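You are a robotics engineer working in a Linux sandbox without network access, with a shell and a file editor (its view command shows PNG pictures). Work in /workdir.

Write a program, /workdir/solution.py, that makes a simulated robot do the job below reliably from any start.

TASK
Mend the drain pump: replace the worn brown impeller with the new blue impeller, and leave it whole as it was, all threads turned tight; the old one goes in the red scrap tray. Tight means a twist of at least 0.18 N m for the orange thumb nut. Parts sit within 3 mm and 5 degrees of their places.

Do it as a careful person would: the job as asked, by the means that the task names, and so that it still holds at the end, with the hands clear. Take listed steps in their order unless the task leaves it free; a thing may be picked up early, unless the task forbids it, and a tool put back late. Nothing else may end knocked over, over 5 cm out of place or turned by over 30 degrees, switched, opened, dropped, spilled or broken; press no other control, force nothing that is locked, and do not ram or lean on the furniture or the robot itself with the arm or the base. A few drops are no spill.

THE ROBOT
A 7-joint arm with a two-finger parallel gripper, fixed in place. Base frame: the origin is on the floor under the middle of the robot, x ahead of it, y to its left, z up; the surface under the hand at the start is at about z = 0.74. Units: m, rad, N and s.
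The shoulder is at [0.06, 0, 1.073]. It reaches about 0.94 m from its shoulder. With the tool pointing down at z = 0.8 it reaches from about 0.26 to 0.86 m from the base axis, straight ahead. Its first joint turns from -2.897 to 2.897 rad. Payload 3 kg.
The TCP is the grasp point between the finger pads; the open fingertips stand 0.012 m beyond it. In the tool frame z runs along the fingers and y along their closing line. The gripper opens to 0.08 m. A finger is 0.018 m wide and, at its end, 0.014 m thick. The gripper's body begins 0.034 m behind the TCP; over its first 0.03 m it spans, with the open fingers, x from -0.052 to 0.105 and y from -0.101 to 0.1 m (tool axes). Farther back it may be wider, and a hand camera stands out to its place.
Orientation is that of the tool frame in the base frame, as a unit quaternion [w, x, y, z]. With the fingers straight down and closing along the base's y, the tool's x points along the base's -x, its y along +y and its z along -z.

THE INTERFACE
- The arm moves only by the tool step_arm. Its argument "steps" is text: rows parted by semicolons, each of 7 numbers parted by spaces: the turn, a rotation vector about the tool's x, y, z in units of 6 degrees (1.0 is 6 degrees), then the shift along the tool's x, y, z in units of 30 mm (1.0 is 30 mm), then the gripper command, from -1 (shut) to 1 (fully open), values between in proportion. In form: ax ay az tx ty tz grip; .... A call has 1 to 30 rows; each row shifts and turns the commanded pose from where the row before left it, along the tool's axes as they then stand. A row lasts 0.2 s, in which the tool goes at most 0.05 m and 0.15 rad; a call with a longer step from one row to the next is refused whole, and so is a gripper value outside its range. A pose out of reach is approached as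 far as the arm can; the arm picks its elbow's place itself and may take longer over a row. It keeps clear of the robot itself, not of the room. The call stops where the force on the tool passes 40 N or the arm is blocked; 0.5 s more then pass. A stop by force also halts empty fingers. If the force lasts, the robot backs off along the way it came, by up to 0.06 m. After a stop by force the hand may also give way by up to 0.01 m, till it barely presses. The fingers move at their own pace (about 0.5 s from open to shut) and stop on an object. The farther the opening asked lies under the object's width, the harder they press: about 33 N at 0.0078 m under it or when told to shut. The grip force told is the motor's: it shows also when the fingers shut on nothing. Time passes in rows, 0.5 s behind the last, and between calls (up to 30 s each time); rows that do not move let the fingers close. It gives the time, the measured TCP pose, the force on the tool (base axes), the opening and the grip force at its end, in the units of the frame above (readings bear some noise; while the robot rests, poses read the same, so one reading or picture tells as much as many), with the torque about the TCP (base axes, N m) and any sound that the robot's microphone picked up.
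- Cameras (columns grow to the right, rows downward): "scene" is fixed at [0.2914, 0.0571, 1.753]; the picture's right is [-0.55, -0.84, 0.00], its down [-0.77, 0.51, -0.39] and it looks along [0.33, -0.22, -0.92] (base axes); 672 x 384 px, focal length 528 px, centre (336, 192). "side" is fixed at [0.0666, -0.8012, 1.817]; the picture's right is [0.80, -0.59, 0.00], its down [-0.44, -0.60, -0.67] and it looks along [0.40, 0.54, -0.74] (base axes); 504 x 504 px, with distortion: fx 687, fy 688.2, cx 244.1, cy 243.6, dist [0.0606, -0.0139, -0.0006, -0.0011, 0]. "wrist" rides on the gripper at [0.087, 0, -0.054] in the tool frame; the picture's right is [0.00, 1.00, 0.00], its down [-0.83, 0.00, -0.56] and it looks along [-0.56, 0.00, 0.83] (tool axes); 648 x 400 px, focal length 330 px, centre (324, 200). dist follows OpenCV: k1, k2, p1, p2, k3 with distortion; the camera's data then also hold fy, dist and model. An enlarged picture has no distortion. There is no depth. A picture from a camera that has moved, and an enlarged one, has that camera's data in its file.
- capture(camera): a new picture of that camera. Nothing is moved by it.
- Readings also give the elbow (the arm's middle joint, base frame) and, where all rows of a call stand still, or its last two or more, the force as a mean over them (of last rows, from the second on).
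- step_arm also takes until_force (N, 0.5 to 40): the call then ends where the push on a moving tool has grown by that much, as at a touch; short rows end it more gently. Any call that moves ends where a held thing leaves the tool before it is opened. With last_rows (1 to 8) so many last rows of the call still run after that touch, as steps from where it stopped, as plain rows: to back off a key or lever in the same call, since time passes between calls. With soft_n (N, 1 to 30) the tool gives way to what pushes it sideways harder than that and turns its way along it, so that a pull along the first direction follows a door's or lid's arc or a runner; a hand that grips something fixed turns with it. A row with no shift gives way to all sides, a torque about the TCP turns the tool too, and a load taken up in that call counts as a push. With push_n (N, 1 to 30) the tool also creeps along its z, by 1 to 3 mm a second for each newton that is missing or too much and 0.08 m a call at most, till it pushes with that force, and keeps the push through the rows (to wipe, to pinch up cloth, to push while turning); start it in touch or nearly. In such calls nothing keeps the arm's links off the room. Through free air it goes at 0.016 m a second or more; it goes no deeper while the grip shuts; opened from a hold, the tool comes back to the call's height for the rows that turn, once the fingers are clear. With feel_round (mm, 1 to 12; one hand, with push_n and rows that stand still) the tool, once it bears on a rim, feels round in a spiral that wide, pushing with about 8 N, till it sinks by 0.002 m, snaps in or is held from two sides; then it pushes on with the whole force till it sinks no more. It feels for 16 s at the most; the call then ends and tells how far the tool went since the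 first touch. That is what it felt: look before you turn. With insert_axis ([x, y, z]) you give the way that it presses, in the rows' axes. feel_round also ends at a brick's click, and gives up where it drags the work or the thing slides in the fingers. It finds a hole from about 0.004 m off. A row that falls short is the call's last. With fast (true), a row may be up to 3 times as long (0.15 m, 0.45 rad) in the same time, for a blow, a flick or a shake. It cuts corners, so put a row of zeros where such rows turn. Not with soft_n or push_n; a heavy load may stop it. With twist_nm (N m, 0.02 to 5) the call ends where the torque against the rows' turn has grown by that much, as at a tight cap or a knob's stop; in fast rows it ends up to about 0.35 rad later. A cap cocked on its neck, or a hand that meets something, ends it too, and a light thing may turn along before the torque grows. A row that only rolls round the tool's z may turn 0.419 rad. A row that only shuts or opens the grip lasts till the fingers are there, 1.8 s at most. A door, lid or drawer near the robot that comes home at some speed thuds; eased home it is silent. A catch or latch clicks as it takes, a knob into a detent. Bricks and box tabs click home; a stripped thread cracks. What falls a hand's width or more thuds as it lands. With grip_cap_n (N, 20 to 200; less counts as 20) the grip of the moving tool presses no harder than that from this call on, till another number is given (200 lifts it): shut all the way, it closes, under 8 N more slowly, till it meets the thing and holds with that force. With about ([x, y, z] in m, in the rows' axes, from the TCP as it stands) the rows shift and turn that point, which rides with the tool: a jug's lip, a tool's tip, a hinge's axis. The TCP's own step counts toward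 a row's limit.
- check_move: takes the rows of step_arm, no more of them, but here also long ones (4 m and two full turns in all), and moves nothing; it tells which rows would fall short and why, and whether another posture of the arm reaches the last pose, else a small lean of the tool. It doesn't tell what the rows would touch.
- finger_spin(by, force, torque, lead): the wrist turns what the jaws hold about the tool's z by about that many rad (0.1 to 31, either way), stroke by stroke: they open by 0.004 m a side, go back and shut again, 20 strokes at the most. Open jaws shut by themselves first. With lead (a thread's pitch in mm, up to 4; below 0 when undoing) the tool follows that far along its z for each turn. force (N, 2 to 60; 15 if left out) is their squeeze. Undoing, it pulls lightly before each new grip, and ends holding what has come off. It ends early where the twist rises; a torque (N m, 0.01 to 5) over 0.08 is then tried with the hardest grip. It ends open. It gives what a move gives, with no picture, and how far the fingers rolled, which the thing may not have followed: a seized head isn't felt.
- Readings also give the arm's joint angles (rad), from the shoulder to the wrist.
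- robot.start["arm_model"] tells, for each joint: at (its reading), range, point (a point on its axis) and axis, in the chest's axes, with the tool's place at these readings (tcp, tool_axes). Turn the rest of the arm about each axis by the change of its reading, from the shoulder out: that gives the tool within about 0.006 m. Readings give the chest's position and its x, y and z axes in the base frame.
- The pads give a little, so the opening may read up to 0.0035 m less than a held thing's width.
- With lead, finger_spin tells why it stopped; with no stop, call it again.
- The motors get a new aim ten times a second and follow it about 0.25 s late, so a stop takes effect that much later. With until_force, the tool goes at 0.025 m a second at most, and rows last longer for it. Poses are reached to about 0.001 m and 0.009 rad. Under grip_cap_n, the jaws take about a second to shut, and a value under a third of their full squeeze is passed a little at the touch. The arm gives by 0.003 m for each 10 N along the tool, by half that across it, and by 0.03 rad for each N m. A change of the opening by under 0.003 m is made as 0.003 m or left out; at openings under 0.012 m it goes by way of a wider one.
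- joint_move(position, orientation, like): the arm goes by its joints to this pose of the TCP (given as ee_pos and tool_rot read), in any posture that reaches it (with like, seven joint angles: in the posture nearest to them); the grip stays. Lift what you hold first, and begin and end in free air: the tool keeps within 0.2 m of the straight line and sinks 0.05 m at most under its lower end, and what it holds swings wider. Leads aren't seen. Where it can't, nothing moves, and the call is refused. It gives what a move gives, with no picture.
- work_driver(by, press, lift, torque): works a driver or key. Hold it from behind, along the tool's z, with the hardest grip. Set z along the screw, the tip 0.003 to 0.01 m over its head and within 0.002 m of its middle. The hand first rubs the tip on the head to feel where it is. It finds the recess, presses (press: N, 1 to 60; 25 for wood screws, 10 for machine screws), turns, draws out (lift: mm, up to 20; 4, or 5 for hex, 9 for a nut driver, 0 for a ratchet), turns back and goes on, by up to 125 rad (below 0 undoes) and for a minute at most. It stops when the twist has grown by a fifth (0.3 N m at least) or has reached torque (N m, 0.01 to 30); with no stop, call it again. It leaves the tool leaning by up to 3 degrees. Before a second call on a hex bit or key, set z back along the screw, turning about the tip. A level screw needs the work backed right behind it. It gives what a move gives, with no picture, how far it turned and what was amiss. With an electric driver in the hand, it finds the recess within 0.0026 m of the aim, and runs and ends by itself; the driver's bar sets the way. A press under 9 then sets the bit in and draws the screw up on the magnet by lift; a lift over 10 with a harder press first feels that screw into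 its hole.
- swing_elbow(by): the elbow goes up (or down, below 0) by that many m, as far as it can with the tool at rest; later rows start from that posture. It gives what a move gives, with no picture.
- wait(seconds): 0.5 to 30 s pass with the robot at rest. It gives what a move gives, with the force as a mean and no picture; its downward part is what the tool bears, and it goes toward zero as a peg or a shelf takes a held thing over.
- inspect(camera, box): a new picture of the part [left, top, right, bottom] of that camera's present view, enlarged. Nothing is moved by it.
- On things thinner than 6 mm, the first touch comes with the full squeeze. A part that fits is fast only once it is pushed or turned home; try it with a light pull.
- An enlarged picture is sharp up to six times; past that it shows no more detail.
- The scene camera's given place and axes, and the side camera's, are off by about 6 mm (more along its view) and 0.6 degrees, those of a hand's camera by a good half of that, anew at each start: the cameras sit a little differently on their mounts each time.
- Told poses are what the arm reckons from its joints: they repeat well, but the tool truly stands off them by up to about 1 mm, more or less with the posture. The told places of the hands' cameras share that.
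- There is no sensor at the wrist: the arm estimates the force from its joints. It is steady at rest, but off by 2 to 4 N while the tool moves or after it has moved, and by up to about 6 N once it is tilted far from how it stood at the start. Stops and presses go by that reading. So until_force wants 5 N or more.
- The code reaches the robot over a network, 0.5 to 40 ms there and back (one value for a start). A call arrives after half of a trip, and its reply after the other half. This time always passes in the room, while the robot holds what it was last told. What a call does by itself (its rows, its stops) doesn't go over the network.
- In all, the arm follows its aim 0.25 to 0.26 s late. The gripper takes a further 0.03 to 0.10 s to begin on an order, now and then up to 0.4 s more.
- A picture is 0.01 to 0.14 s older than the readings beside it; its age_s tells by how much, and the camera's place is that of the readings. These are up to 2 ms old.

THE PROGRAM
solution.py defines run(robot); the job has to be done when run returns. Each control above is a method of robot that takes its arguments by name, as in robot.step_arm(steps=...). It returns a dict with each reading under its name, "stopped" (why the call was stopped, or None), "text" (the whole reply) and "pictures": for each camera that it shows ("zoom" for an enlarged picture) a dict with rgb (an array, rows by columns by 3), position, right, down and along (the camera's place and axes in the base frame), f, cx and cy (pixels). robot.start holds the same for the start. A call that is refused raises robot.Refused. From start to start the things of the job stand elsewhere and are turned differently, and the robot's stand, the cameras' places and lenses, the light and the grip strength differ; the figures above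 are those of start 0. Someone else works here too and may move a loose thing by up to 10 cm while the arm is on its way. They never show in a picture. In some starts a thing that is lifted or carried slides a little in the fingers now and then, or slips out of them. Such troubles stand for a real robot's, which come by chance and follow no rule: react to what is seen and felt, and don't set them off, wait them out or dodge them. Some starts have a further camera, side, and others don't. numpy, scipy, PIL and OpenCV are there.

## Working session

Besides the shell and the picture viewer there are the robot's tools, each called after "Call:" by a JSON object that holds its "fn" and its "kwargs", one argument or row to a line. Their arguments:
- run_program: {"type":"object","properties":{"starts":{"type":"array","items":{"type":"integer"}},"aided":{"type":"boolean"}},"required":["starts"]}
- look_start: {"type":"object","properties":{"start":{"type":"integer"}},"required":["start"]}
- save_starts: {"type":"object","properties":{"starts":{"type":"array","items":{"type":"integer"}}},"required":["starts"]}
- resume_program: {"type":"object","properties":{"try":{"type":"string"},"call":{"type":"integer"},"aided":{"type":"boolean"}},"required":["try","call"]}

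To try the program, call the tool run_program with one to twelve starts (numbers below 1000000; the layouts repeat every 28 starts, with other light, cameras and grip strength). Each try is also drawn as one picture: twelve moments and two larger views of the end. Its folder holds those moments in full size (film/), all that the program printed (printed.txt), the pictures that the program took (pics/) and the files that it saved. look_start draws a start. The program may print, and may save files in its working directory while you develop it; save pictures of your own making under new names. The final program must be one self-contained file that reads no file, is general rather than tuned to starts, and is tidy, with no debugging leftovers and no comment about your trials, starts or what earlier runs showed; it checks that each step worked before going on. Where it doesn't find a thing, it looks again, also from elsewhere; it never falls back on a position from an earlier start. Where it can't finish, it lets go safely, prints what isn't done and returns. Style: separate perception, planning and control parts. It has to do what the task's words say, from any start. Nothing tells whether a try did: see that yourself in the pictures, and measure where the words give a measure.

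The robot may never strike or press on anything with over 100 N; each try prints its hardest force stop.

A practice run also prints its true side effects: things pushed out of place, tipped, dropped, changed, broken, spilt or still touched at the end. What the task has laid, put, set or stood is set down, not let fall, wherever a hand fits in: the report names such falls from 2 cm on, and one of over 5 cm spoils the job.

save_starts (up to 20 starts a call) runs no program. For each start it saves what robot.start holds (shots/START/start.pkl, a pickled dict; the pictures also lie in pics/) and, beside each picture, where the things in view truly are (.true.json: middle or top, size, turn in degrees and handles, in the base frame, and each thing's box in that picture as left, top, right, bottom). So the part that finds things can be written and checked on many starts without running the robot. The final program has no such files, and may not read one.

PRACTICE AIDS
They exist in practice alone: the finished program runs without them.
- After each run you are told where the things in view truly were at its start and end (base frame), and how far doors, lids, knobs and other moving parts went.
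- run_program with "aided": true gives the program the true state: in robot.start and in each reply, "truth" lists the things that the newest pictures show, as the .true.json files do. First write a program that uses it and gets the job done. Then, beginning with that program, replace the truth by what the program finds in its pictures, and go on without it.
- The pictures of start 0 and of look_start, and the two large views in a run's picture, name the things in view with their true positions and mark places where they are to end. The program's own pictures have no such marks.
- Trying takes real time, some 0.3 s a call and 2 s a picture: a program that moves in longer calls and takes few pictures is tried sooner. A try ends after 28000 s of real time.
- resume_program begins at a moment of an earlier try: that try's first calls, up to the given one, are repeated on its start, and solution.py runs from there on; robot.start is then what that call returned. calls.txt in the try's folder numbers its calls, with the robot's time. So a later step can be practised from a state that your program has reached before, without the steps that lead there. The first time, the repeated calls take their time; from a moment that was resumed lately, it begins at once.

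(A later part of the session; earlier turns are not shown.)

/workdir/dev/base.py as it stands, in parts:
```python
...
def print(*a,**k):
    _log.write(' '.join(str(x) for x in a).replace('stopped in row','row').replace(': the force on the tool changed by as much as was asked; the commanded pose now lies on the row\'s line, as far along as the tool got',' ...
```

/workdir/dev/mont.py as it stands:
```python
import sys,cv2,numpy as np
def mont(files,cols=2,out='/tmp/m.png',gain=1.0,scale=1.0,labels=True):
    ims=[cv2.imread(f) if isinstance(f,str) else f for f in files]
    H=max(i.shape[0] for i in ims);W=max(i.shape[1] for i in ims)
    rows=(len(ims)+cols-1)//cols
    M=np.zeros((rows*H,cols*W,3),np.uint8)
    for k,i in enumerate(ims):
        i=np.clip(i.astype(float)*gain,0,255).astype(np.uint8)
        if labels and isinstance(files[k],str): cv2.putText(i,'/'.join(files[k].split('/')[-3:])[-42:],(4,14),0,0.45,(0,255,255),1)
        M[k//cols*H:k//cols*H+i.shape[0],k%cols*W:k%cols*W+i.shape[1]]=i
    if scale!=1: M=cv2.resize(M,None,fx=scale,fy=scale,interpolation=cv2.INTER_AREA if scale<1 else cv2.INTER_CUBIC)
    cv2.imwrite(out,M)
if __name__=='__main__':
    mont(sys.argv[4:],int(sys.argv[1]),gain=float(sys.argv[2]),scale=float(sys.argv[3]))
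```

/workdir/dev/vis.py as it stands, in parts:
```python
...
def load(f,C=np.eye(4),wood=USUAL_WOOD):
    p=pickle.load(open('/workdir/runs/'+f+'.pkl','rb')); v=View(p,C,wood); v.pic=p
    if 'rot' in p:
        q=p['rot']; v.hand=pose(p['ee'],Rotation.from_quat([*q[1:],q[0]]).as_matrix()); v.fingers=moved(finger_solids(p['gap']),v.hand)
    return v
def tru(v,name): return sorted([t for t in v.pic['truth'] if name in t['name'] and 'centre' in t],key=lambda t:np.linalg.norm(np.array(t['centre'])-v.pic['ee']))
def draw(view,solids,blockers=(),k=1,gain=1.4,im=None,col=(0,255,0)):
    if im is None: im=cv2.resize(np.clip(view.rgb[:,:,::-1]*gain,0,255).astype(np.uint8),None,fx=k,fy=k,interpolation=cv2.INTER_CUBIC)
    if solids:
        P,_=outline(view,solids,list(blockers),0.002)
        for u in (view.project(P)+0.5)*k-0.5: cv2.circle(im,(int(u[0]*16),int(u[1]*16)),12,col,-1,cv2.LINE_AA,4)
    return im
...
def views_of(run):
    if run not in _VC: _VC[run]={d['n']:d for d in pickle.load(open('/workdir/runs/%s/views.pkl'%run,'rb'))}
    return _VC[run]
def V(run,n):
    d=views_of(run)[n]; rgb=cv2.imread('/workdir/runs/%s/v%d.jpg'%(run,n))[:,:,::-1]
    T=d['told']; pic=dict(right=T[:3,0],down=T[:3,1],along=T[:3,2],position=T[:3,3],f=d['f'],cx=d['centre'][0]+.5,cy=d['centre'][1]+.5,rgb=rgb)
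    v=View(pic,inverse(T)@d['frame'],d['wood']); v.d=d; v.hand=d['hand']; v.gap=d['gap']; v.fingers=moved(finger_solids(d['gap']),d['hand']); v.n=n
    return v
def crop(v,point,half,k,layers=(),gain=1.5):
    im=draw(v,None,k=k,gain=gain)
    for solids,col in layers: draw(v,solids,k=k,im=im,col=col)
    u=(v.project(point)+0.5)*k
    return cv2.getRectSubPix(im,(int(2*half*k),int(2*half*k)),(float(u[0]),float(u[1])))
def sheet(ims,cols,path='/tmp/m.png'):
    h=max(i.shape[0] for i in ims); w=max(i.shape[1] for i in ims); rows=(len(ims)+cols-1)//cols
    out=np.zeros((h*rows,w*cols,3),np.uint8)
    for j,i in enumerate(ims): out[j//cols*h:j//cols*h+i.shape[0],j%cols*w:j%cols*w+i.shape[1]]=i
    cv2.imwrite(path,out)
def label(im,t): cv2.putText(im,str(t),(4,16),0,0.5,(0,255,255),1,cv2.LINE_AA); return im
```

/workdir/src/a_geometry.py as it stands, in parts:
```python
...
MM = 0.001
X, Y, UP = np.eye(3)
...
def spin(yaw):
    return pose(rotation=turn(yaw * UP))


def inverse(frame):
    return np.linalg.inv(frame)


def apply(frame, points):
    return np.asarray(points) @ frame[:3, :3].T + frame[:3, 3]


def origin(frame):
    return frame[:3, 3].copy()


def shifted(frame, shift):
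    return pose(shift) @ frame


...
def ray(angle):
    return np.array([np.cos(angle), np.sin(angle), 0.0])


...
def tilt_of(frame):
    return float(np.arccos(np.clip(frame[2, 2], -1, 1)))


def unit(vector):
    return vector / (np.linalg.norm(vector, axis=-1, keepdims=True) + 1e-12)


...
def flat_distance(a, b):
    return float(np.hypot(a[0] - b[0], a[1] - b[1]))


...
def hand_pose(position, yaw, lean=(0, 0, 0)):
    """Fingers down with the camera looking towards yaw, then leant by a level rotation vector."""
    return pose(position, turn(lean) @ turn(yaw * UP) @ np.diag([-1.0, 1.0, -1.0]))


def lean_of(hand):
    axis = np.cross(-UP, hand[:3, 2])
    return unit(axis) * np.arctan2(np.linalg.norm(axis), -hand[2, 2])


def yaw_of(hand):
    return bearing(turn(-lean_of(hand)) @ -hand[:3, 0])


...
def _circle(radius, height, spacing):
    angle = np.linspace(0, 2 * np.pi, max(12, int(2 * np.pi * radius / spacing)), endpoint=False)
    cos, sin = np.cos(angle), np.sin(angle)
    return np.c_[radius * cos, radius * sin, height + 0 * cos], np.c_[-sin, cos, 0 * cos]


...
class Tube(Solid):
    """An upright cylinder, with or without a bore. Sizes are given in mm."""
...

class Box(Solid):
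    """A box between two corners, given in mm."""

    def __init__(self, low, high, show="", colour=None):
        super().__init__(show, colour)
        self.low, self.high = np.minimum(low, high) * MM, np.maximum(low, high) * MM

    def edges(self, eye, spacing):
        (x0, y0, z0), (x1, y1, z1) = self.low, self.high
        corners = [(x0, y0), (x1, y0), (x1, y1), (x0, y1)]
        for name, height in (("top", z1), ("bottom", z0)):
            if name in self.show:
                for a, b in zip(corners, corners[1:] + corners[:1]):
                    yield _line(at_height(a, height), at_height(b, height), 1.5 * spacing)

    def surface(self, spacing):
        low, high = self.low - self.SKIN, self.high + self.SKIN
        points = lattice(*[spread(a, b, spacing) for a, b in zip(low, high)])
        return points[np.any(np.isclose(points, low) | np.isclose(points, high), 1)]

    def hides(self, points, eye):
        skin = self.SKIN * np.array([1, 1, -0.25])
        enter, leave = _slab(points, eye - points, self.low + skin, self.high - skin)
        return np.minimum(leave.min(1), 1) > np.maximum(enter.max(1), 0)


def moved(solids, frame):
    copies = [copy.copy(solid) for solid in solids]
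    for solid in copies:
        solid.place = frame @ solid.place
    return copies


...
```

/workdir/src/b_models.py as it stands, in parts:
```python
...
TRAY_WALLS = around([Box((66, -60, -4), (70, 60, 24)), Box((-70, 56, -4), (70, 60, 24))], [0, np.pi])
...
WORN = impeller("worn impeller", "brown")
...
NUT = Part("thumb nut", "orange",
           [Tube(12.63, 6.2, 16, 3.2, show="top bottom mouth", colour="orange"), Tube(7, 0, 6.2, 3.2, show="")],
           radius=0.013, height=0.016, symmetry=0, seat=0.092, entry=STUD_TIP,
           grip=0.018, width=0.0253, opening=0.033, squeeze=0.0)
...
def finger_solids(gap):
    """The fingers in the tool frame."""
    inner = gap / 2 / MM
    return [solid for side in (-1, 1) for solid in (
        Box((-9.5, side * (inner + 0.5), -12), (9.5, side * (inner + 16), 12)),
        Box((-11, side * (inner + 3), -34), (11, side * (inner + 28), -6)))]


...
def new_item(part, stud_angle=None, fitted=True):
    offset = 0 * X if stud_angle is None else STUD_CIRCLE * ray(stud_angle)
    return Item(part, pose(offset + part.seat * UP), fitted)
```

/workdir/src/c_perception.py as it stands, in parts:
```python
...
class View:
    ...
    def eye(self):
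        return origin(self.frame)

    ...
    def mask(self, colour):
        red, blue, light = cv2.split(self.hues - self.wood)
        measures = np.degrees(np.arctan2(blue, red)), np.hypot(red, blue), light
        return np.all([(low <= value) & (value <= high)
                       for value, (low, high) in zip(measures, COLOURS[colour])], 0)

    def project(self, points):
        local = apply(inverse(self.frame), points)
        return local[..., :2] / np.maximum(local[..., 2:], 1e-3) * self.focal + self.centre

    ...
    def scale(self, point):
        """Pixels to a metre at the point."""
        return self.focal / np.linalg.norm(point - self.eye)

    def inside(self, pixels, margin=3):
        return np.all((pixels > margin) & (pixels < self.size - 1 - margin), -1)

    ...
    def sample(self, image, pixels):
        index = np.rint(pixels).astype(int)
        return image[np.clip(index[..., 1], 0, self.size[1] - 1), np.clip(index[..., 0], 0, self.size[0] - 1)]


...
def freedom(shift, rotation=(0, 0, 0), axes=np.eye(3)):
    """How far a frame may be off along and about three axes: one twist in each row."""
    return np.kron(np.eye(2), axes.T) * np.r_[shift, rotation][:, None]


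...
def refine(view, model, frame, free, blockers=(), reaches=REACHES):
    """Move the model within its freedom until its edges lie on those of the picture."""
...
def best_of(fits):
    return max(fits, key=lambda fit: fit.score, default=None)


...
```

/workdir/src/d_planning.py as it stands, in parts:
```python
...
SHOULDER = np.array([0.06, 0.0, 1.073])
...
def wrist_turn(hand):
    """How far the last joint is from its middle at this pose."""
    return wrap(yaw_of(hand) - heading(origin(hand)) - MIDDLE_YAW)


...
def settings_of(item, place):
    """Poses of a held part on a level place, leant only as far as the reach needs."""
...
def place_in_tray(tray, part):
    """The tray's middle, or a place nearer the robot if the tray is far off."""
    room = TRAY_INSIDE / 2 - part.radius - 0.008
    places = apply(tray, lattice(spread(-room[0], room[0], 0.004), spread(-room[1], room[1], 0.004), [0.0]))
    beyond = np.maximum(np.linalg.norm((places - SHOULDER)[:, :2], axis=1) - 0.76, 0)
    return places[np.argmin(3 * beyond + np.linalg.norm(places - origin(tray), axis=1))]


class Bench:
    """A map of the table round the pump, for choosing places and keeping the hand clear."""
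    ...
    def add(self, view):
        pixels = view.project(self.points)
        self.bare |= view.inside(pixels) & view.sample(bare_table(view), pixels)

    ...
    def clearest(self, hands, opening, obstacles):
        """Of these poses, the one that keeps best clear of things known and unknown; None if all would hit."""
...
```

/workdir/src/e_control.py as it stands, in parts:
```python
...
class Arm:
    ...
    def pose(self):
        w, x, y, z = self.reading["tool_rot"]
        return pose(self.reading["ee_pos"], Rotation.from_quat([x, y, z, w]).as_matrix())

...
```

```bash
cd /workdir && cat > /tmp/t3.py <<'EOF'
exec(open('/workdir/dev/vis.py').read())
ims=[]
for run,n in [('012_start23',315),('012_start3',329),('012_start5',284),('012_start19',288)]:
    n=max(k for k in views_of(run) if k<=n)
    v=V(run,n); ims.append(label(draw(v,None),run+' %d'%n))
sheet(ims,2)
for t,y in (((405.1,717.8),6.2),((604,-594.9),74.9),((905.8,73.9),144.8)):
    tray=pose([t[0]*MM,t[1]*MM,0.744])@spin(np.radians(y)); it=new_item(WORN,fitted=False); it.grip=inverse(hand_pose([0,0,WORN.grip],0))
    pl=place_in_tray(tray,WORN); H=settings_of(it,pl); print(pl,flat_distance(pl,SHOULDER),len(H),[round(np.linalg.norm(lean_of(h)),2) for h in H[:1]], [round(wrist_turn(h),1) for h in H])
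    b=Bench(origin(tray)); print(b.clearest(H,WORN.opening,moved(TRAY_WALLS,tray)) is not None)
EOF
python3 /tmp/t3.py
```

```text
[0.38 0.69 0.74] 0.760333319434808 33 [np.float64(0.0)] [-1.9, -1.7, -1.5, -1.3, -1.1, -0.9, -0.7, -0.6, -0.4, -0.2, 0.0, 0.2, 0.4, 0.6, 0.8, 1.0, 1.2, 1.4, 1.6, 1.8, 2.0, 2.2, 2.4, 2.6, 2.8, 3.0, -3.1, -2.9, -2.7, -2.5, -2.3, -2.1, -1.9]
False
[ 0.59 -0.56  0.74] 0.7677922607512493 33 [np.float64(0.0)] [0.0, 0.2, 0.4, 0.6, 0.8, 1.0, 1.2, 1.4, 1.6, 1.8, 2.0, 2.2, 2.4, 2.6, 2.8, 3.0, -3.1, -2.9, -2.7, -2.5, -2.3, -2.1, -1.9, -1.7, -1.5, -1.4, -1.2, -1.0, -0.8, -0.6, -0.4, -0.2, 0.0]
False
[0.86 0.07 0.74] 0.8075698935734592 33 [np.float64(0.1)] [-0.9, -0.7, -0.5, -0.3, -0.1, 0.1, 0.3, 0.5, 0.7, 0.9, 1.1, 1.3, 1.5, 1.7, 1.9, 2.1, 2.3, 2.5, 2.7, 2.9, 3.0, -3.0, -2.8, -2.6, -2.4, -2.3, -2.1, -1.9, -1.7, -1.5, -1.3, -1.1, -0.9]
False
```

View /tmp/m.png

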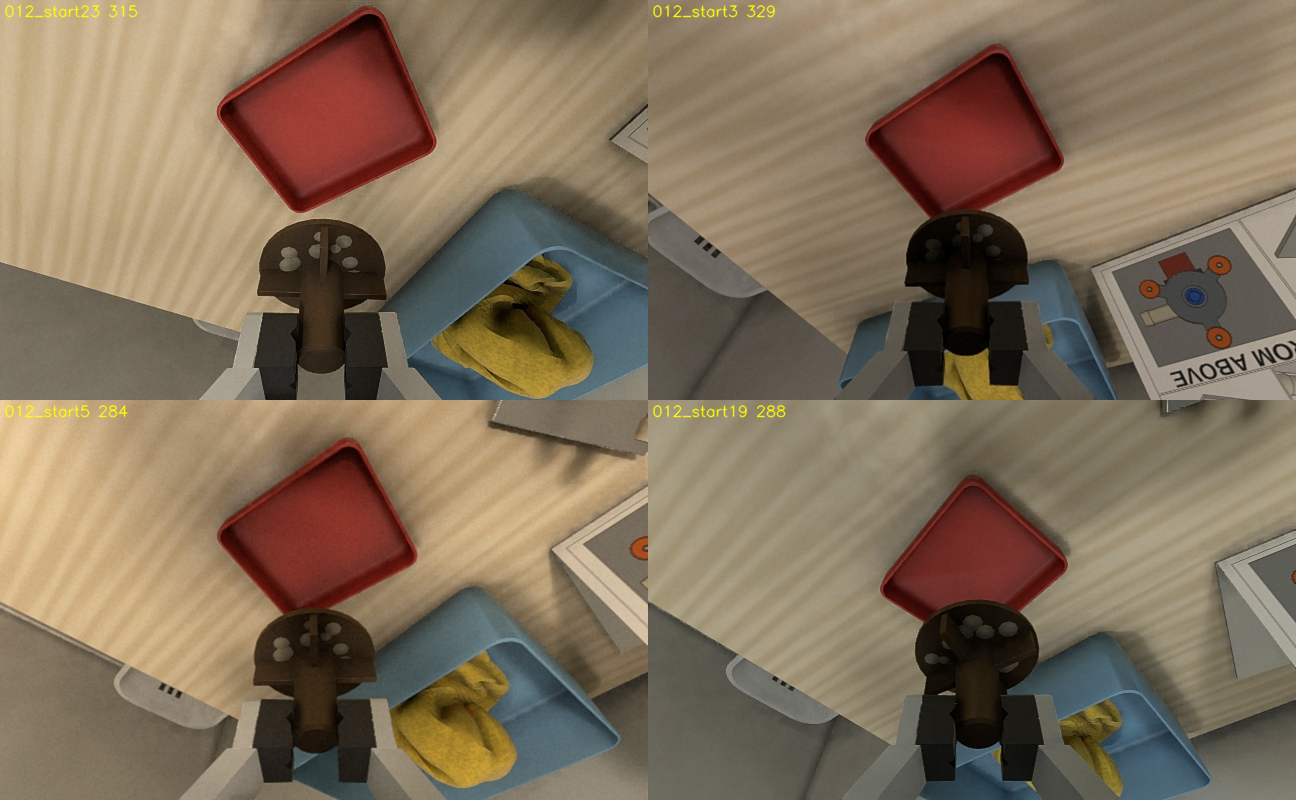

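```bash
cd /workdir && ls runs/012_start23/film | head -20; cat > /tmp/t4.py <<'EOF'
exec(open('/workdir/dev/vis.py').read())
v=V('012_start9',100); m=v.mask('orange')
a=draw(v,None); b=a.copy(); b[m]=(0,255,0)
fs=sorted(glob.glob('/workdir/runs/012_start23/film/*'))
ims=[cv2.resize(a,(500,int(500*a.shape[0]/a.shape[1]))),cv2.resize(b,(500,int(500*a.shape[0]/a.shape[1])))]+[cv2.resize(cv2.imread(f),(500,286)) for f in fs[7:11]]
sheet(ims,3)
p=v.project(np.array([0.1567,0.5578,0.847])+np.array([[0.008,0,0],[0,0.008,0],[-0.008,0,0],[0,-0.008,0]])); h=v.sample(v.hues,p)-v.wood; print(np.c_[np.degrees(np.arctan2(h[:,1],h[:,0])),np.hypot(h[:,0],h[:,1]),h[:,2]])
EOF
python3 /tmp/t4.py
```

```text
00_0s.png
01_26s.png
02_62s.png
03_89s.png
04_134s.png
05_169s.png
06_235s.png
07_302s.png
08_419s.png
09_519s.png
10_674s.png
11_715s.png
[[-19.39   0.38  -0.17]
 [-18.81   0.38  -0.19]
 [-27.27   0.46  -0.53]
 [-17.68   0.34  -0.14]]
```

View /tmp/m.png

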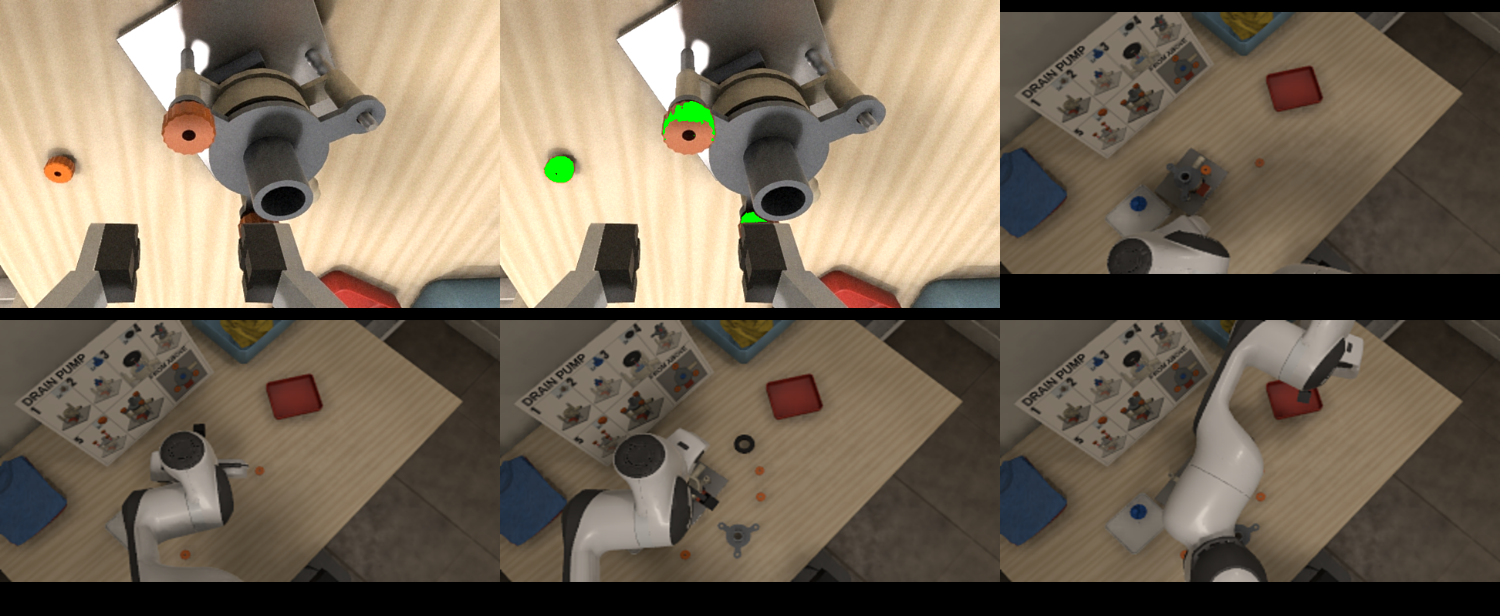

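```bash
cd /workdir && cat dev/dims.py | head -70; ls runs/008_start0/*.pkl | xargs -n1 basename | xargs; ls runs/007_start0/*.pkl | xargs -n1 basename | xargs; cat > /tmp/t5.py <<'EOF'
exec(open('/workdir/dev/vis.py').read())
ims=[]
for run in ('012_start2','012_start23'):
  k=0
  for n,d in views_of(run).items():
    for nm,w,f in d['fits']:
        if nm=='on_support' and w=='thumb nut' and (k in (0,3,4,6)): 
            v=V(run,n); s=v.scale(origin(f)); half=0.02*s
            ims.append(label(crop(v,origin(f)+0.008*UP,half,160/half,[],gain=1.6),'%d f%.0f'%(n,v.focal)))
        k+= nm=='on_support' and w=='thumb nut'
sheet(ims,4)
EOF
python3 /tmp/t5.py
```

```text
exec(open('/workdir/dev/vis0.py').read())
from mont import mont
np.set_printoptions(precision=2,suppress=True,linewidth=200)
A=[np.pi/2+k*2*np.pi/3 for k in range(3)]
def pump(d):
    S=[Box((-80,-65,0),(80,65,d['plate']),show='top'),
       Box((-d['mx'],d['my0'],d['mz0']),(d['mx'],d['my1'],d['mz1'])),
       Box((-22,-28,4),(22,20,40),show=''),
       Tube(d['hr'],d['hz0'],d['hz1'],d['hb'],show='top bore sides'),Tube(d['fr'],d['fz0'],d['hz0'],show='top bottom'),
       Box((25,-10,52),(74,10,72),show='')]
    for a in A:
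        at=d['R']*ray(a)
        S+=[Tube(d['pr'],d['pz0'],d['pz1'],at=at),Tube(d['sr'],d['pz1'],d['sz'],at=at,show='top sides'),Tube(d['lr'],4,d['pz0'],at=at,show='sides'),
            Box((28,-3,52),(47,3,70),a,show='')]
    return S
def cover(d,z=0):
    S=[Tube(d['cr'],z,z+d['ct'],show='top bottom'),Tube(d['cpr'],z+d['ct'],z+d['ch'],d['cpb'],show='top bore sides')]
    for a in A: S+=[Tube(d['er'],z,z+d['ct'],d['eb'],at=d['R']*ray(a),show='top bottom bore'),Box((26,-d['aw'],z),(46,d['aw'],z+d['ct']),a)]
    return S
def nut(d,z=0,at=(0,0)): return [Tube(d['nr'],z+d['nz'],z+d['nh'],d['nb'],at=at)]
def ring(d,z=0): return [Tube(d['rr'],z+d['rz'],z+d['rh'],d['rb'])]
def imp(d,z=0): return [Tube(d['ir'],z+d['iz0'],z+d['iz1'],show='top bottom'),Tube(d['ih'],z+d['iz1'],z+d['iH'],show='top sides')]
D=dict(plate=4,mx=17,my0=-52,my1=-22,mz0=10,mz1=40,hr=30.5,hz0=53,hz1=79,hb=25,fr=32,fz0=48,R=52,pr=7,pz0=55,pz1=87,sr=3,sz=101,lr=4,
 cr=30,ct=5,cpr=14,ch=38,cpb=10,er=9,eb=3.75,aw=6,nr=12.6,nz=6,nh=16,nb=3.2,rr=29,rz=7,rh=15,rb=15,ir=22,iz0=0,iz1=3,ih=7,iH=34.5)
def full(d): return pump(d)+ring(d,72)+cover(d,87)+[s for a in A for s in nut(d,92,d['R']*ray(a))]
def fingers(v):
    q=v.pic['rot']; T=pose(v.pic['ee'],Rotation.from_quat([*q[1:],q[0]]).as_matrix()); g=v.pic['gap']*500
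    return ([Box((-13,g-1,-40),(13,g+32,15),show=''),Box((-13,-g-32,-40),(13,-g+1,15),show='')],T)
def alledges(v,S,F,sp=0.0015):
    le=apply(inverse(F),v.frame[:3,3]); E=[(p,t) for s in S for p,t in s.edges(le,sp)]
    return [np.concatenate(x) for x in zip(*E)]
import scipy.sparse as sps
def bundle(groups,Cs,d,free,reaches,fitC=True,prior=1.0):
    # groups: dict(start,views,model,F,dof)
    for reach in reaches:
        keys=[k for k in free]; starts=sorted(Cs); nG=len(groups); N=len(keys)+6*len(starts)+6*nG
        H=np.zeros((N,N)); g=np.zeros(N); allr=[]
        for gi,G in enumerate(groups):
            S=G['model'](d); F=G['F']; C=Cs[G['start']]
            for v in G['views']:
                v.frame=v.told@C; P,T=alledges(v,S,F); W=apply(F,P); eye=v.frame[:3,3]
                uv=v.project(W); ok=~hidden_by(S,F,W,eye)&~hidden_by(*fingers(v),W,eye)&(uv[:,0]>3)&(uv[:,0]<v.rgb.shape[1]-4)&(uv[:,1]>3)&(uv[:,1]<v.rgb.shape[0]-4)
                q,n,w,sc=match(v,F,P[ok],T[ok],reach*MM)
                f=lambda P,F,C:np.sum((v.project(apply(F,P[ok]),v.told@C)-q)*n,1)/sc/MM
                r=f(P,F,C); J=np.zeros((len(r),N))
                for i,k in enumerate(keys):
                    P2=alledges(v,G['model']({**d,k:d[k]+1e-5}),F)[0]
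                    if len(P2)==len(P): J[:,i]=(f(P2,F,C)-r)/1e-5
                o=len(keys)+6*starts.index(G['start']); o2=len(keys)+6*len(starts)+6*gi
                for i,e in enumerate(np.eye(6)*1e-6):
                    if fitC: J[:,o+i]=(f(P,F,C@nudged(np.eye(4),e))-r)/1e-3
                    if G['dof'][i]: J[:,o2+i]=(f(P,nudged(F,e),C)-r)/1e-3
                w=w/(1+(r/(0.35*reach))**2); H+=J.T@(J*w[:,None]); g+=J.T@(w*r); allr.append(r[w>0.2])
        reg=np.r_[np.full(len(keys),prior),np.full(N-len(keys),0.002)]
        x=-np.linalg.solve(H+np.diag(reg),g)
        for i,k in enumerate(keys): d[k]+=x[i]
        for i,s in enumerate(starts): o=len(keys)+6*i; Cs[s]=Cs[s]@nudged(np.eye(4),x[o:o+6]*1e-3)
        for gi,G in enumerate(groups): o=len(keys)+6*len(starts)+6*gi; G['F']=nudged(G['F'],x[o:o+6]*1e-3)
    print('median',np.median(np.abs(np.concatenate(allr))),{k:round(d[k],2) for k in keys})
FLAT=[1,1,0,0,0,1]
def pumpgroup(run,names,model,st):
    V=[load(run+'/'+n) for n in names]; b=tru(V[0],'pump body')[0]
    return dict(start=st,views=V,model=model,F=upright(np.r_[b['centre'][:2],0.74],np.radians(b['yaw'])),dof=FLAT)
def show(groups,Cs,d,k=1.0):
    ims=[]
    for G in groups:
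        for v in G['views']:
            v.frame=v.told@Cs[G['start']]; ims.append(draw(v,G['model'](d),G['F'],k,extra=[fingers(v)]))
    return ims
bluedone.pkl bluedonez.pkl bluein.pkl coverdone.pkl coverdonez.pkl coverheld.pkl coverin.pkl coverover.pkl end.pkl endz.pkl nutin0.pkl nutin1.pkl nutin2.pkl nutover0.pkl nutover1.pkl nutover2.pkl ringdone.pkl ringdonez.pkl ringheld.pkl ringin.pkl s0.pkl t.pkl
blue0.pkl blue0z.pkl bluegrip.pkl blueheld.pkl blueover.pkl empty0.pkl empty0z.pkl empty1.pkl empty1z.pkl empty2.pkl empty2z.pkl old0.pkl old0z.pkl oldgrip.pkl oldheld.pkl oldpark.pkl oldparkz.pkl ringgrip.pkl ringheld.pkl ringpark.pkl ringparkz.pkl s0.pkl
```

View /tmp/m.png

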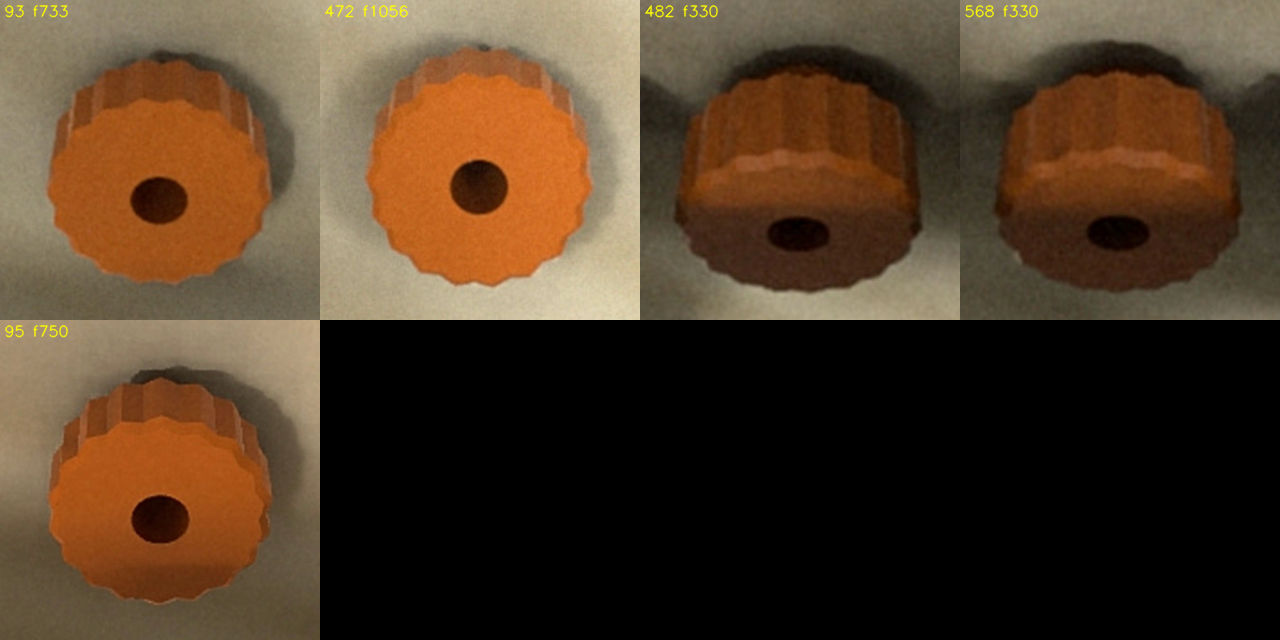

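```bash
cd /workdir/runs && sed -n '/ c83 /,/ c93 /p' 012_start8/log.txt | cut -c1-220 | awk '{$1="";print}'; grep -h 'thud\|sound' 012_start*/log.txt | cut -c1-200 | head; grep -c "left the tool" 012_start*/log.txt | xargs
```

```text
 c83 arm 3 [0.1953, 0.7429, 0.8844] F [0.0, 2.1, 1.4] Mz -0.26 gap 0.025 40.8 q7 -3.039
 c84 arm 2 [0.195, 0.7427, 0.9151] F [1.1, 2.6, 1.7] Mz -0.1 gap 0.025 41.3 q7 -3.047
 c85 look 85 f330
 c85 in_fingers 2 [195.5 742.6 896.4 y0.1 t2.6] e0.86 c0.84 0.0s
 c85 LOAD thumb nut [-0.98 0.6 0.76] tilt [-2.4 0.4]
 c85 > set_down thumb nut
 c86 arm 22 [0.1653, 0.5331, 0.9158] F [0.0, 1.7, 1.3] Mz -0.03 gap 0.025 41.0 q7 -0.297
 c87 arm 1 [0.1665, 0.5338, 0.9148] F [-1.5, 2.1, 0.7] Mz -0.05 gap 0.025 40.9 q7 -0.288
 c88 look 88 f330
 c88 in_fingers 2 [166.2 535.0 895.8 y-169.1 t1.6] e0.82 c0.57 0.0s
 c88 LOAD thumb nut [-0.75 -0.14 0.99] tilt [-0.7 0.1]
 c89 arm 5 [0.1654, 0.5327, 0.7773] F [-1.4, -0.4, 1.7] Mz 0.0 gap 0.025 41.0 q7 -0.072
 c90 arm 15 {'until_force': 5} [0.1643, 0.5321, 0.7713] F [-0.8, 1.9, 1.3] Mz -0.03 gap 0.0 27.9 q7 -0.063 STOP stopped in row 5: the held thing left the tool; the commanded pose is
 c91 look 91 f330
 c91 in_fingers 2 [164.1 533.1 751.9 y-168.6 t2.0] e0.86 c0.19 0.0s
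 c91 !! SETBACK in see_load the thumb nut is not in the fingers [([0.165, 0.531, 0.748], -151.0, 0), ([0.211, 0.655, 0.84], 40.0, 0), ([0.28, 0.713, 0.84], 40.0, 0)]
 c91 > back_off
 c92 arm 1 [0.1643, 0.5321, 0.7713] F [-0.4, 1.5, 1.4] Mz -0.03 gap 0.0079 0.1 q7 -0.063
 c93 arm 5 [0.1644, 0.5319, 0.9146] F [-0.1, 1.0, 0.1] Mz -0.11 gap 0.0079 0.1 q7 -0.29
 786.6 c605     arm 1  [0.5093, -0.1742, 0.9151] F [-1.0, -0.1, 0.4] Mz 0.16 gap 0.0314 0.1 q7 -0.19  heard: thud
 805.8 c628     arm 22  [0.5566, -0.1321, 0.9157] F [-1.1, -0.1, 2.4] Mz 0.06 gap 0.0 28.7 q7 -0.667 STOP stopped in row 7: the held thing left the tool; the commanded pose is  heard: thud
 841.9 c663     arm 22  [0.5103, -0.1733, 0.915] F [-0.9, -1.5, 0.1] Mz 0.05 gap 0.0 31.6 q7 -0.099 STOP stopped in row 22: the held thing left the tool; the commanded pose is heard: thud
012_start0/log.txt:0 012_start1/log.txt:1 012_start14/log.txt:2 012_start18/log.txt:4 012_start19/log.txt:1 012_start2/log.txt:2 012_start23/log.txt:1 012_start25/log.txt:2 012_start3/log.txt:1 012_start5/log.txt:1 012_start8/log.txt:2 012_start9/log.txt:0
```

```bash
cd /workdir/runs && sed -n '/ c600 /,/ c668 /p' 012_start18/log.txt | cut -c1-200 | awk '{$1="";print}' | grep -v 'arm 1 \[.*q7 [-0-9.]* *$' | grep -v 'look\|track' | sed -E 's/stopped in //; s/; the commanded.*//'
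```

```text
 c600 in_fingers 2 [671.8 -22.8 894.7 y-33.6 t0.2] e0.70 c0.94 0.1s
 c600 LOAD thumb nut [-6.24 0.24 3.29] tilt [ 0.4 -0.1]
 c600 > park thumb nut
 c601 in_fingers 2 [671.7 -23.1 894.6 y-33.6 t0.5] e0.82 c0.93 0.0s
 c601 LOAD thumb nut [-6.35 0.72 3.33] tilt [0.2 0.2]
 c601 > set_down thumb nut
 c602 arm 22 [0.5084, -0.1742, 0.9163] F [-0.1, -0.4, 0.1] Mz 0.19 gap 0.0234 41.1 q7 -0.19
 c604 in_fingers 2 [514.0 -173.2 884.6 y155.3 t26.2] e0.55 c0.86 0.1s
 c604 !! SETBACK in see_load the thumb nut is not in the fingers [([0.508, -0.174, 0.906], -66.0, 0), ([0.472, 0.071, 0.748], -98.0, 0), ([0.459, -0.103, 0.748], 8.0, 0)]
 c604 > back_off
 c605 arm 1 [0.5093, -0.1742, 0.9151] F [-1.0, -0.1, 0.4] Mz 0.16 gap 0.0314 0.1 q7 -0.19 heard: thud
 c605 > fasten thumb nut
 c605 > insert thumb nut
 c605 > reach_loose thumb nut
 c608 on_support thumb nut [510.0 -174.2 740.0 y155.3 t0.0] e0.98 c0.83 0.1s
 c610 arm 5 [0.5094, -0.1742, 0.7856] F [-0.4, -1.0, 2.2] Mz 0.24 gap 0.0404 0.1 q7 0.237
 c612 arm 8 {'until_force': 8} [0.5101, -0.1745, 0.7569] F [-0.2, 0.0, 0.4] Mz 0.18 gap 0.0404 0.1 q7 0.3
 c618 on_support thumb nut [509.5 -174.5 740.0 y155.3 t0.0] e0.86 c0.88 0.1s
 c623 > take thumb nut
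 c624 arm 1 {'grip_cap_n': 200} [0.5101, -0.1741, 0.7589] F [-1.5, -1.2, 0.2] Mz 0.16 gap 0.0234 41.6 q7 0.279
 c625 arm 2 [0.5099, -0.1745, 0.773] F [-2.1, -1.0, -0.1] Mz 0.21 gap 0.0236 40.4 q7 0.248
 c626 arm 5 [0.5096, -0.1738, 0.9159] F [-0.8, -1.1, -0.2] Mz 0.17 gap 0.0234 41.1 q7 -0.152
 c627 in_fingers 2 [509.6 -174.6 896.2 y155.3 t0.6] e0.84 c0.47 0.0s
 c627 LOAD thumb nut [ 0.14 -0.83 1.67] tilt [0.8 0. ]
 c628 arm 22 [0.5566, -0.1321, 0.9157] F [-1.1, -0.1, 2.4] Mz 0.06 gap 0.0 28.7 q7 -0.667 STOP row 7: the held thing left the tool
 c629 in_fingers 2 [556.7 -133.1 894.0 y-157.4 t1.2] e0.61 c0.00 0.1s
 c629 !! SETBACK in see_load the thumb nut is not in the fingers [([0.541, -0.147, 0.751], -32.0, 0), ([0.472, 0.071, 0.748], -98.0, 0), ([0.459, -0.103, 0.748], 8.0, 0)]
 c629 > back_off
 c630 > fasten thumb nut
 c630 > insert thumb nut
 c630 > reach_loose thumb nut
 c630 > find_item thumb nut
 c631 arm 6 [0.5566, -0.1326, 1.0799] F [-0.6, 0.6, 1.1] Mz 0.14 gap 0.008 0.0 q7 -0.757
 c632 arm 8 [0.4807, -0.1118, 1.0806] F [0.0, 0.1, 0.5] Mz 0.26 gap 0.008 0.1 q7 0.356
 c635 on_support thumb nut [543.3 -149.5 740.0 y-0.0 t0.0] e1.00 c0.84 0.1s
 c636 arm 8 [0.5436, -0.1494, 1.0794] F [-1.2, 0.5, 0.9] Mz 0.23 gap 0.008 0.0 q7 -0.7
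 c637 arm 5 [0.5433, -0.1491, 0.915] F [-0.7, -1.0, 2.6] Mz 0.18 gap 0.008 0.1 q7 -0.632
 c639 on_support thumb nut [542.6 -148.6 740.0 y-0.0 t0.0] e0.98 c0.84 0.1s
 c641 arm 5 [0.5426, -0.1489, 0.7862] F [-1.4, -1.5, 0.9] Mz 0.29 gap 0.04 0.1 q7 -0.419
 c643 arm 7 {'until_force': 8} [0.5423, -0.1491, 0.7581] F [-0.4, -0.3, 1.4] Mz 0.26 gap 0.04 0.0 q7 -0.377
 c649 on_support thumb nut [542.3 -148.2 740.0 y-0.0 t0.0] e0.85 c0.95 0.1s
 c654 > take thumb nut
 c655 arm 1 {'grip_cap_n': 200} [0.5416, -0.1488, 0.7571] F [-0.4, -0.7, 1.2] Mz 0.2 gap 0.0242 40.3 q7 -0.368
 c656 arm 2 [0.5414, -0.1483, 0.7722] F [0.2, -0.8, -0.1] Mz 0.24 gap 0.0242 41.1 q7 -0.391
 c657 arm 5 [0.5414, -0.1482, 0.9162] F [0.0, -1.4, -0.7] Mz 0.15 gap 0.0242 40.9 q7 -0.641
 c658 in_fingers 2 [542.6 -147.8 898.7 y-0.0 t1.6] e0.81 c0.62 0.0s
 c658 LOAD thumb nut [-1.63 -0.63 -0.52] tilt [-2. -0.2]
 c659 arm 16 [0.6796, -0.0259, 0.9149] F [-0.4, -1.8, 0.8] Mz 0.16 gap 0.0242 41.0 q7 -2.389
 c661 in_fingers 2 [673.1 -23.9 895.4 y123.8 t1.7] e0.71 c0.94 0.1s
 c661 LOAD thumb nut [-5.08 0.15 1.22] tilt [-1.7 0.2]
 c661 > park thumb nut
 c662 in_fingers 2 [673.5 -24.2 895.6 y123.9 t2.0] e0.80 c0.94 0.0s
 c662 LOAD thumb nut [-4.68 0.44 0.98] tilt [-1.9 0.4]
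 c662 > set_down thumb nut
 c663 arm 22 [0.5103, -0.1733, 0.915] F [-0.9, -1.5, 0.1] Mz 0.05 gap 0.0 31.6 q7 -0.099 STOP row 22: the held thing left the tool
 c664 in_fingers 2 [515.0 -172.8 896.2 y-44.9 t0.1] e0.00 c1.00 0.1s
 c664 !! SETBACK in see_load the thumb nut is not in the fingers [([0.519, -0.168, 0.754], -53.0, 0), ([0.472, 0.071, 0.748], -98.0, 0), ([0.459, -0.103, 0.748], 8.0, 0)]
 c664 > back_off
 c665 > fasten thumb nut
 c665 > insert thumb nut
 c665 > reach_loose thumb nut
```

```bash
cd /workdir && cat > /tmp/t6.py <<'EOF'
exec(open('/workdir/dev/vis.py').read())
key = {'thumb nut': 'nut', 'cover': 'cover', 'seal ring': 'seal', 'worn impeller': 'brown', 'new impeller': 'blue imp'}
for run in sorted(glob.glob('/workdir/runs/012_*')):
    run=run.split('/')[-1]; out=[]
    for n,d in views_of(run).items():
        held=[i for i in d['items'] if i[4] is not None]
        if not held: continue
        nm=held[0][0]
        if nm=='cover': continue
        T=[t for t in d['truth'] if key[nm] in t['name'] and 'centre' in t]
        if not T: continue
        t=min(T,key=lambda t:np.linalg.norm(np.array(t['centre'])-origin(d['hand'])))
        r=(np.array(t['centre'])-origin(d['hand']))*1000
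        r[2]+={'thumb nut':10,'seal ring':13,'worn impeller':18.3,'new impeller':18.3}[nm]
        out.append((n,nm[:7],r,t['tilt']))
    med=np.median([o[2] for o in out],0)
    print(run,len(out),med,[(n,nm,np.round(r-med).tolist(),tl) for n,nm,r,tl in out if np.linalg.norm(r-med)>2.6 or tl>3][:9])
EOF
python3 /tmp/t6.py
```

```text
012_start0 55 [-0.5  0.1  0.2] [(262, 'seal ri', [-0.0, -3.0, 1.0], 0), (288, 'worn im', [-2.0, 1.0, 1.0], 1), (422, 'seal ri', [-2.0, 1.0, -1.0], 7), (425, 'seal ri', [-1.0, -0.0, -0.0], 7), (426, 'seal ri', [-2.0, -0.0, -0.0], 7), (429, 'seal ri', [-3.0, -1.0, 0.0], 1), (589, 'thumb n', [2.0, 0.0, 0.0], 4), (698, 'thumb n', [2.0, 1.0, -1.0], 4)]
012_start1 7 [-0.6 -0.4 -0.2] [(244, 'seal ri', [-1.0, -0.0, -28.0], 0)]
012_start14 25 [-0.5 -0.5 -0.3] [(421, 'seal ri', [-0.0, -2.0, -82.0], 0)]
012_start18 55 [-0.8  0.   0.1] [(461, 'seal ri', [-1.0, 0.0, 0.0], 7), (463, 'seal ri', [-1.0, 0.0, -1.0], 7), (466, 'seal ri', [-1.0, -1.0, 0.0], 7), (467, 'seal ri', [-1.0, 1.0, 0.0], 7), (629, 'thumb n', [-15.0, -15.0, -155.0], 0), (664, 'thumb n', [10.0, 5.0, -151.0], 0)]
012_start19 23 [-1.4 -0.1 -0.4] [(81, 'thumb n', [4.0, 3.0, -0.0], 1), (84, 'thumb n', [-1.0, -3.0, -1.0], 2)]
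012_start2 45 [-0.3  0.6 -0.1] [(728, 'thumb n', [-3.0, -3.0, 0.0], 2), (731, 'thumb n', [-2.0, -3.0, 1.0], 1), (732, 'thumb n', [-2.0, -3.0, 1.0], 1), (735, 'thumb n', [-2.0, -3.0, -0.0], 3)]
012_start23 29 [ 0.9 -0.8  1. ] [(154, 'thumb n', [-1.0, 2.0, -1.0], 1)]
012_start25 21 [-0.2  0.1 -0.6] [(137, 'thumb n', [2.0, 1.0, 1.0], 0), (374, 'seal ri', [0.0, -0.0, -3.0], 0), (381, 'seal ri', [-0.0, 0.0, -4.0], 1), (388, 'seal ri', [-0.0, -1.0, -4.0], 0), (399, 'seal ri', [1.0, -0.0, -76.0], 7)]
012_start3 23 [-0.4 -1.   0.2] []
012_start5 23 [-0.9  0.8 -0. ] []
012_start8 11 [0.  0.2 0.1] [(91, 'thumb n', [1.0, -1.0, -13.0], 0), (318, 'seal ri', [-0.0, 0.0, -7.0], 0), (321, 'seal ri', [-2.0, -0.0, -83.0], 0)]
012_start9 2 [-0.2  -0.25 -0.75] []
```

```bash
cd /workdir && cat > /tmp/t7.py <<'EOF'
exec(open('/workdir/dev/vis.py').read())
ims=[]
for f in ('end','endz','nutin0','nutin1','nutover2'):
    v=load('008_start0/'+f)
    for t in tru(v,'nut')[:3 if 'end' in f else 1]:
        p=np.array(t['centre']); 
        if not v.inside(v.project(p)): continue
        half=0.022*v.scale(p); ims.append(label(crop(v,p,half,170/half,[],gain=1.7),'%s t%s'%(f,t['tilt'])))
sheet(ims[:8],4)
EOF
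python3 /tmp/t7.py
```

```text
(no output)
```

View /tmp/m.png

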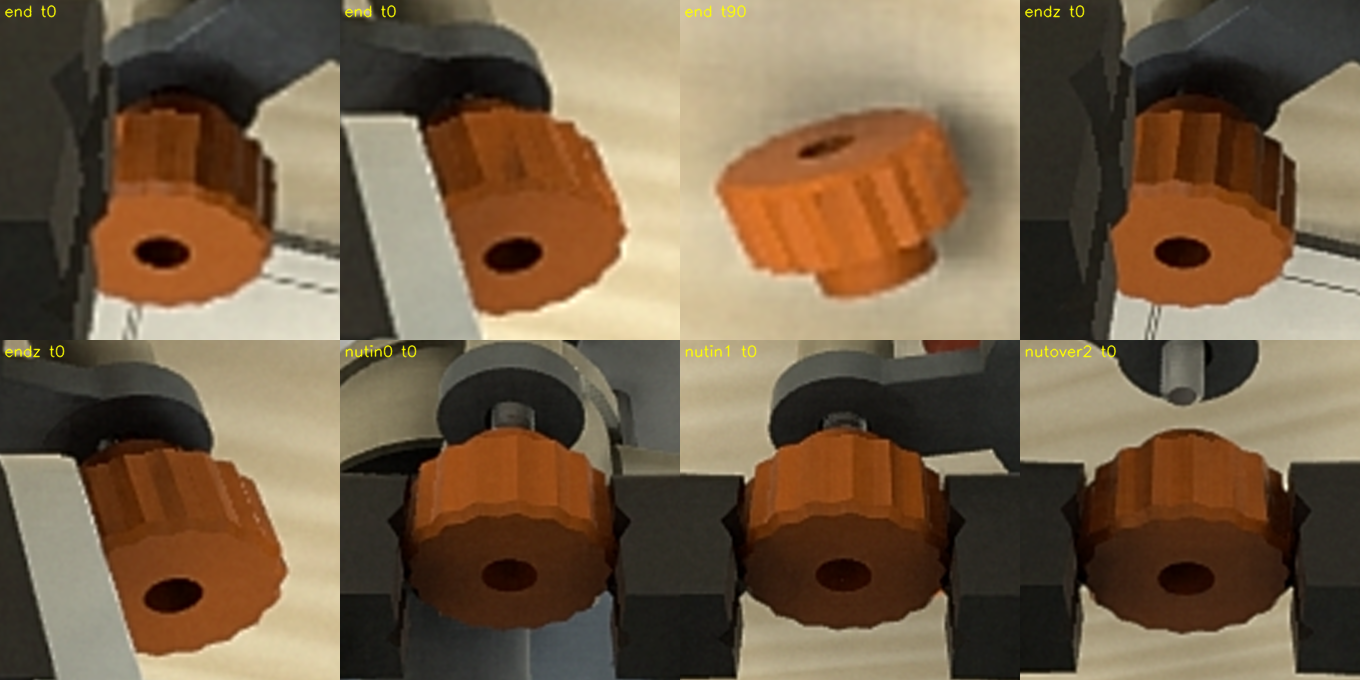

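```bash
cd /workdir && python3 - <<'EOF'
import re
p='src/a_geometry.py'; s=open(p).read()
s=s.replace('''class Box(Solid):
    """A box between''','''class Knurl(Tube):
    """A tube with ribs that stand out from its radius."""

    RIBS, RISE = 18, 0.7 * MM

    def edges(self, eye, spacing):
        angles = np.arange(2 * self.RIBS + 1) * np.pi / self.RIBS
        corners = [(self.radius + self.RISE * (index % 2)) * ray(angle) for index, angle in enumerate(angles)]
        middles, along = (np.add(corners[1:], corners[:-1]) / 2, unit(np.diff(corners, axis=0)))
        for name, height in (("top", self.high), ("bottom", self.low)):
            if name in self.show:
                yield middles + height * UP, along
        if "mouth" in self.show:
            yield _circle(self.bore, self.high, spacing)


class Box(Solid):
    """A box between''')
open(p,'w').write(s)
EOF
cat > /tmp/t8.py <<'EOF'
exec(open('/workdir/dev/vis.py').read())
MOUNT=None
def heldviews():
    out=[]
    for run in sorted(glob.glob('/workdir/runs/012_*')):
        run=run.split('/')[-1]; vs=views_of(run)
        A=np.concatenate([np.c_[d['hand'][:2,:2],np.eye(2)] for d in vs.values() if tilt_of(d['hand'])>3.1]); y=np.concatenate([(origin(d['told'])-apply(d['hand'],[0,0,-0.054]))[:2] for d in vs.values() if tilt_of(d['hand'])>3.1])
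        x=np.linalg.lstsq(A,y,rcond=None)[0]; b=np.r_[x[2:],0]
        for n,d in vs.items():
            held=[i for i in d['items'] if i[4] is not None]
            if held and held[0][0]=='thumb nut' and d['gap']>0.02:
                v=V(run,n); v.hand=shifted(v.hand,b); v.fingers=moved(finger_solids(v.gap),v.hand); v.run=run; out.append(v)
    return out
def nutm(R=13,rise=.7,c=1,h=1,z0=6,boss=7.5,bore=3.2):
    Knurl.RISE=rise*MM
    return [Knurl(R-rise,z0,16-h,bore,show='top bottom',colour='orange'),Knurl(R-rise-c,16-h,16,bore,show='top mouth',colour='orange'),Tube(boss,0,z0,bore,show='bottom')]
def fitheld(v,M):
    free=freedom((0.002,0.0005,0.003),(0.015,0.05,0.1),v.hand[:3,:3])
    F=pose(origin(v.hand)-NUT.grip*UP)@spin(yaw_of(v.hand))
    return best_of(refine(v,M,F@spin(a),free,reaches=np.array([2,1.4,1,.8,.7,.7])*MM) for a in np.radians([0,5,10,15]))
if __name__=='__main__':
    H=heldviews(); print(len(H)); pickle.dump([(v.run,v.n) for v in H],open('/tmp/h.pkl','wb'))
    ims=[]; M=nutm()
    for v in H[::len(H)//8][:8]:
        f=fitheld(v,M); G=inverse(v.hand)@f.frame
        print(v.run,v.n,apply(G,NUT.grip*UP)*1000,np.degrees(G[:2,2]),'%.2f %.2f'%(f.edges,f.colour))
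        ims.append(crop(v,origin(v.hand)-0.007*UP,48,3.6,[(moved(M,f.frame),(0,255,0))],gain=1.9))
    sheet(ims,4)
EOF
python3 /tmp/t8.py
```

```text
138
012_start0 84 [ 0.05 -0.03  0.85] [ 0.27 -0.29] 0.96 0.95
012_start0 626 [0.19 0.24 0.22] [-1.11  0.32] 0.98 0.86
012_start1 183 [-1.08 -0.29 -0.21] [ 0.22 -0.37] 0.96 0.90
012_start18 604 [ 0.25 -0.12 -0.73] [ 0.64 -0.07] 0.99 0.62
012_start18 941 [ 0.72  0.05 -0.5 ] [ 0.43 -0.04] 0.97 0.59
012_start2 494 [ 0.03  0.11 -0.17] [ 0.13 -0.22] 0.97 0.95
012_start2 773 [-0.    0.14 -0.75] [0.04 0.08] 0.96 0.92
012_start3 167 [ 0.91 -0.02 -0.47] [ 0.17 -0.11] 0.96 0.91
```

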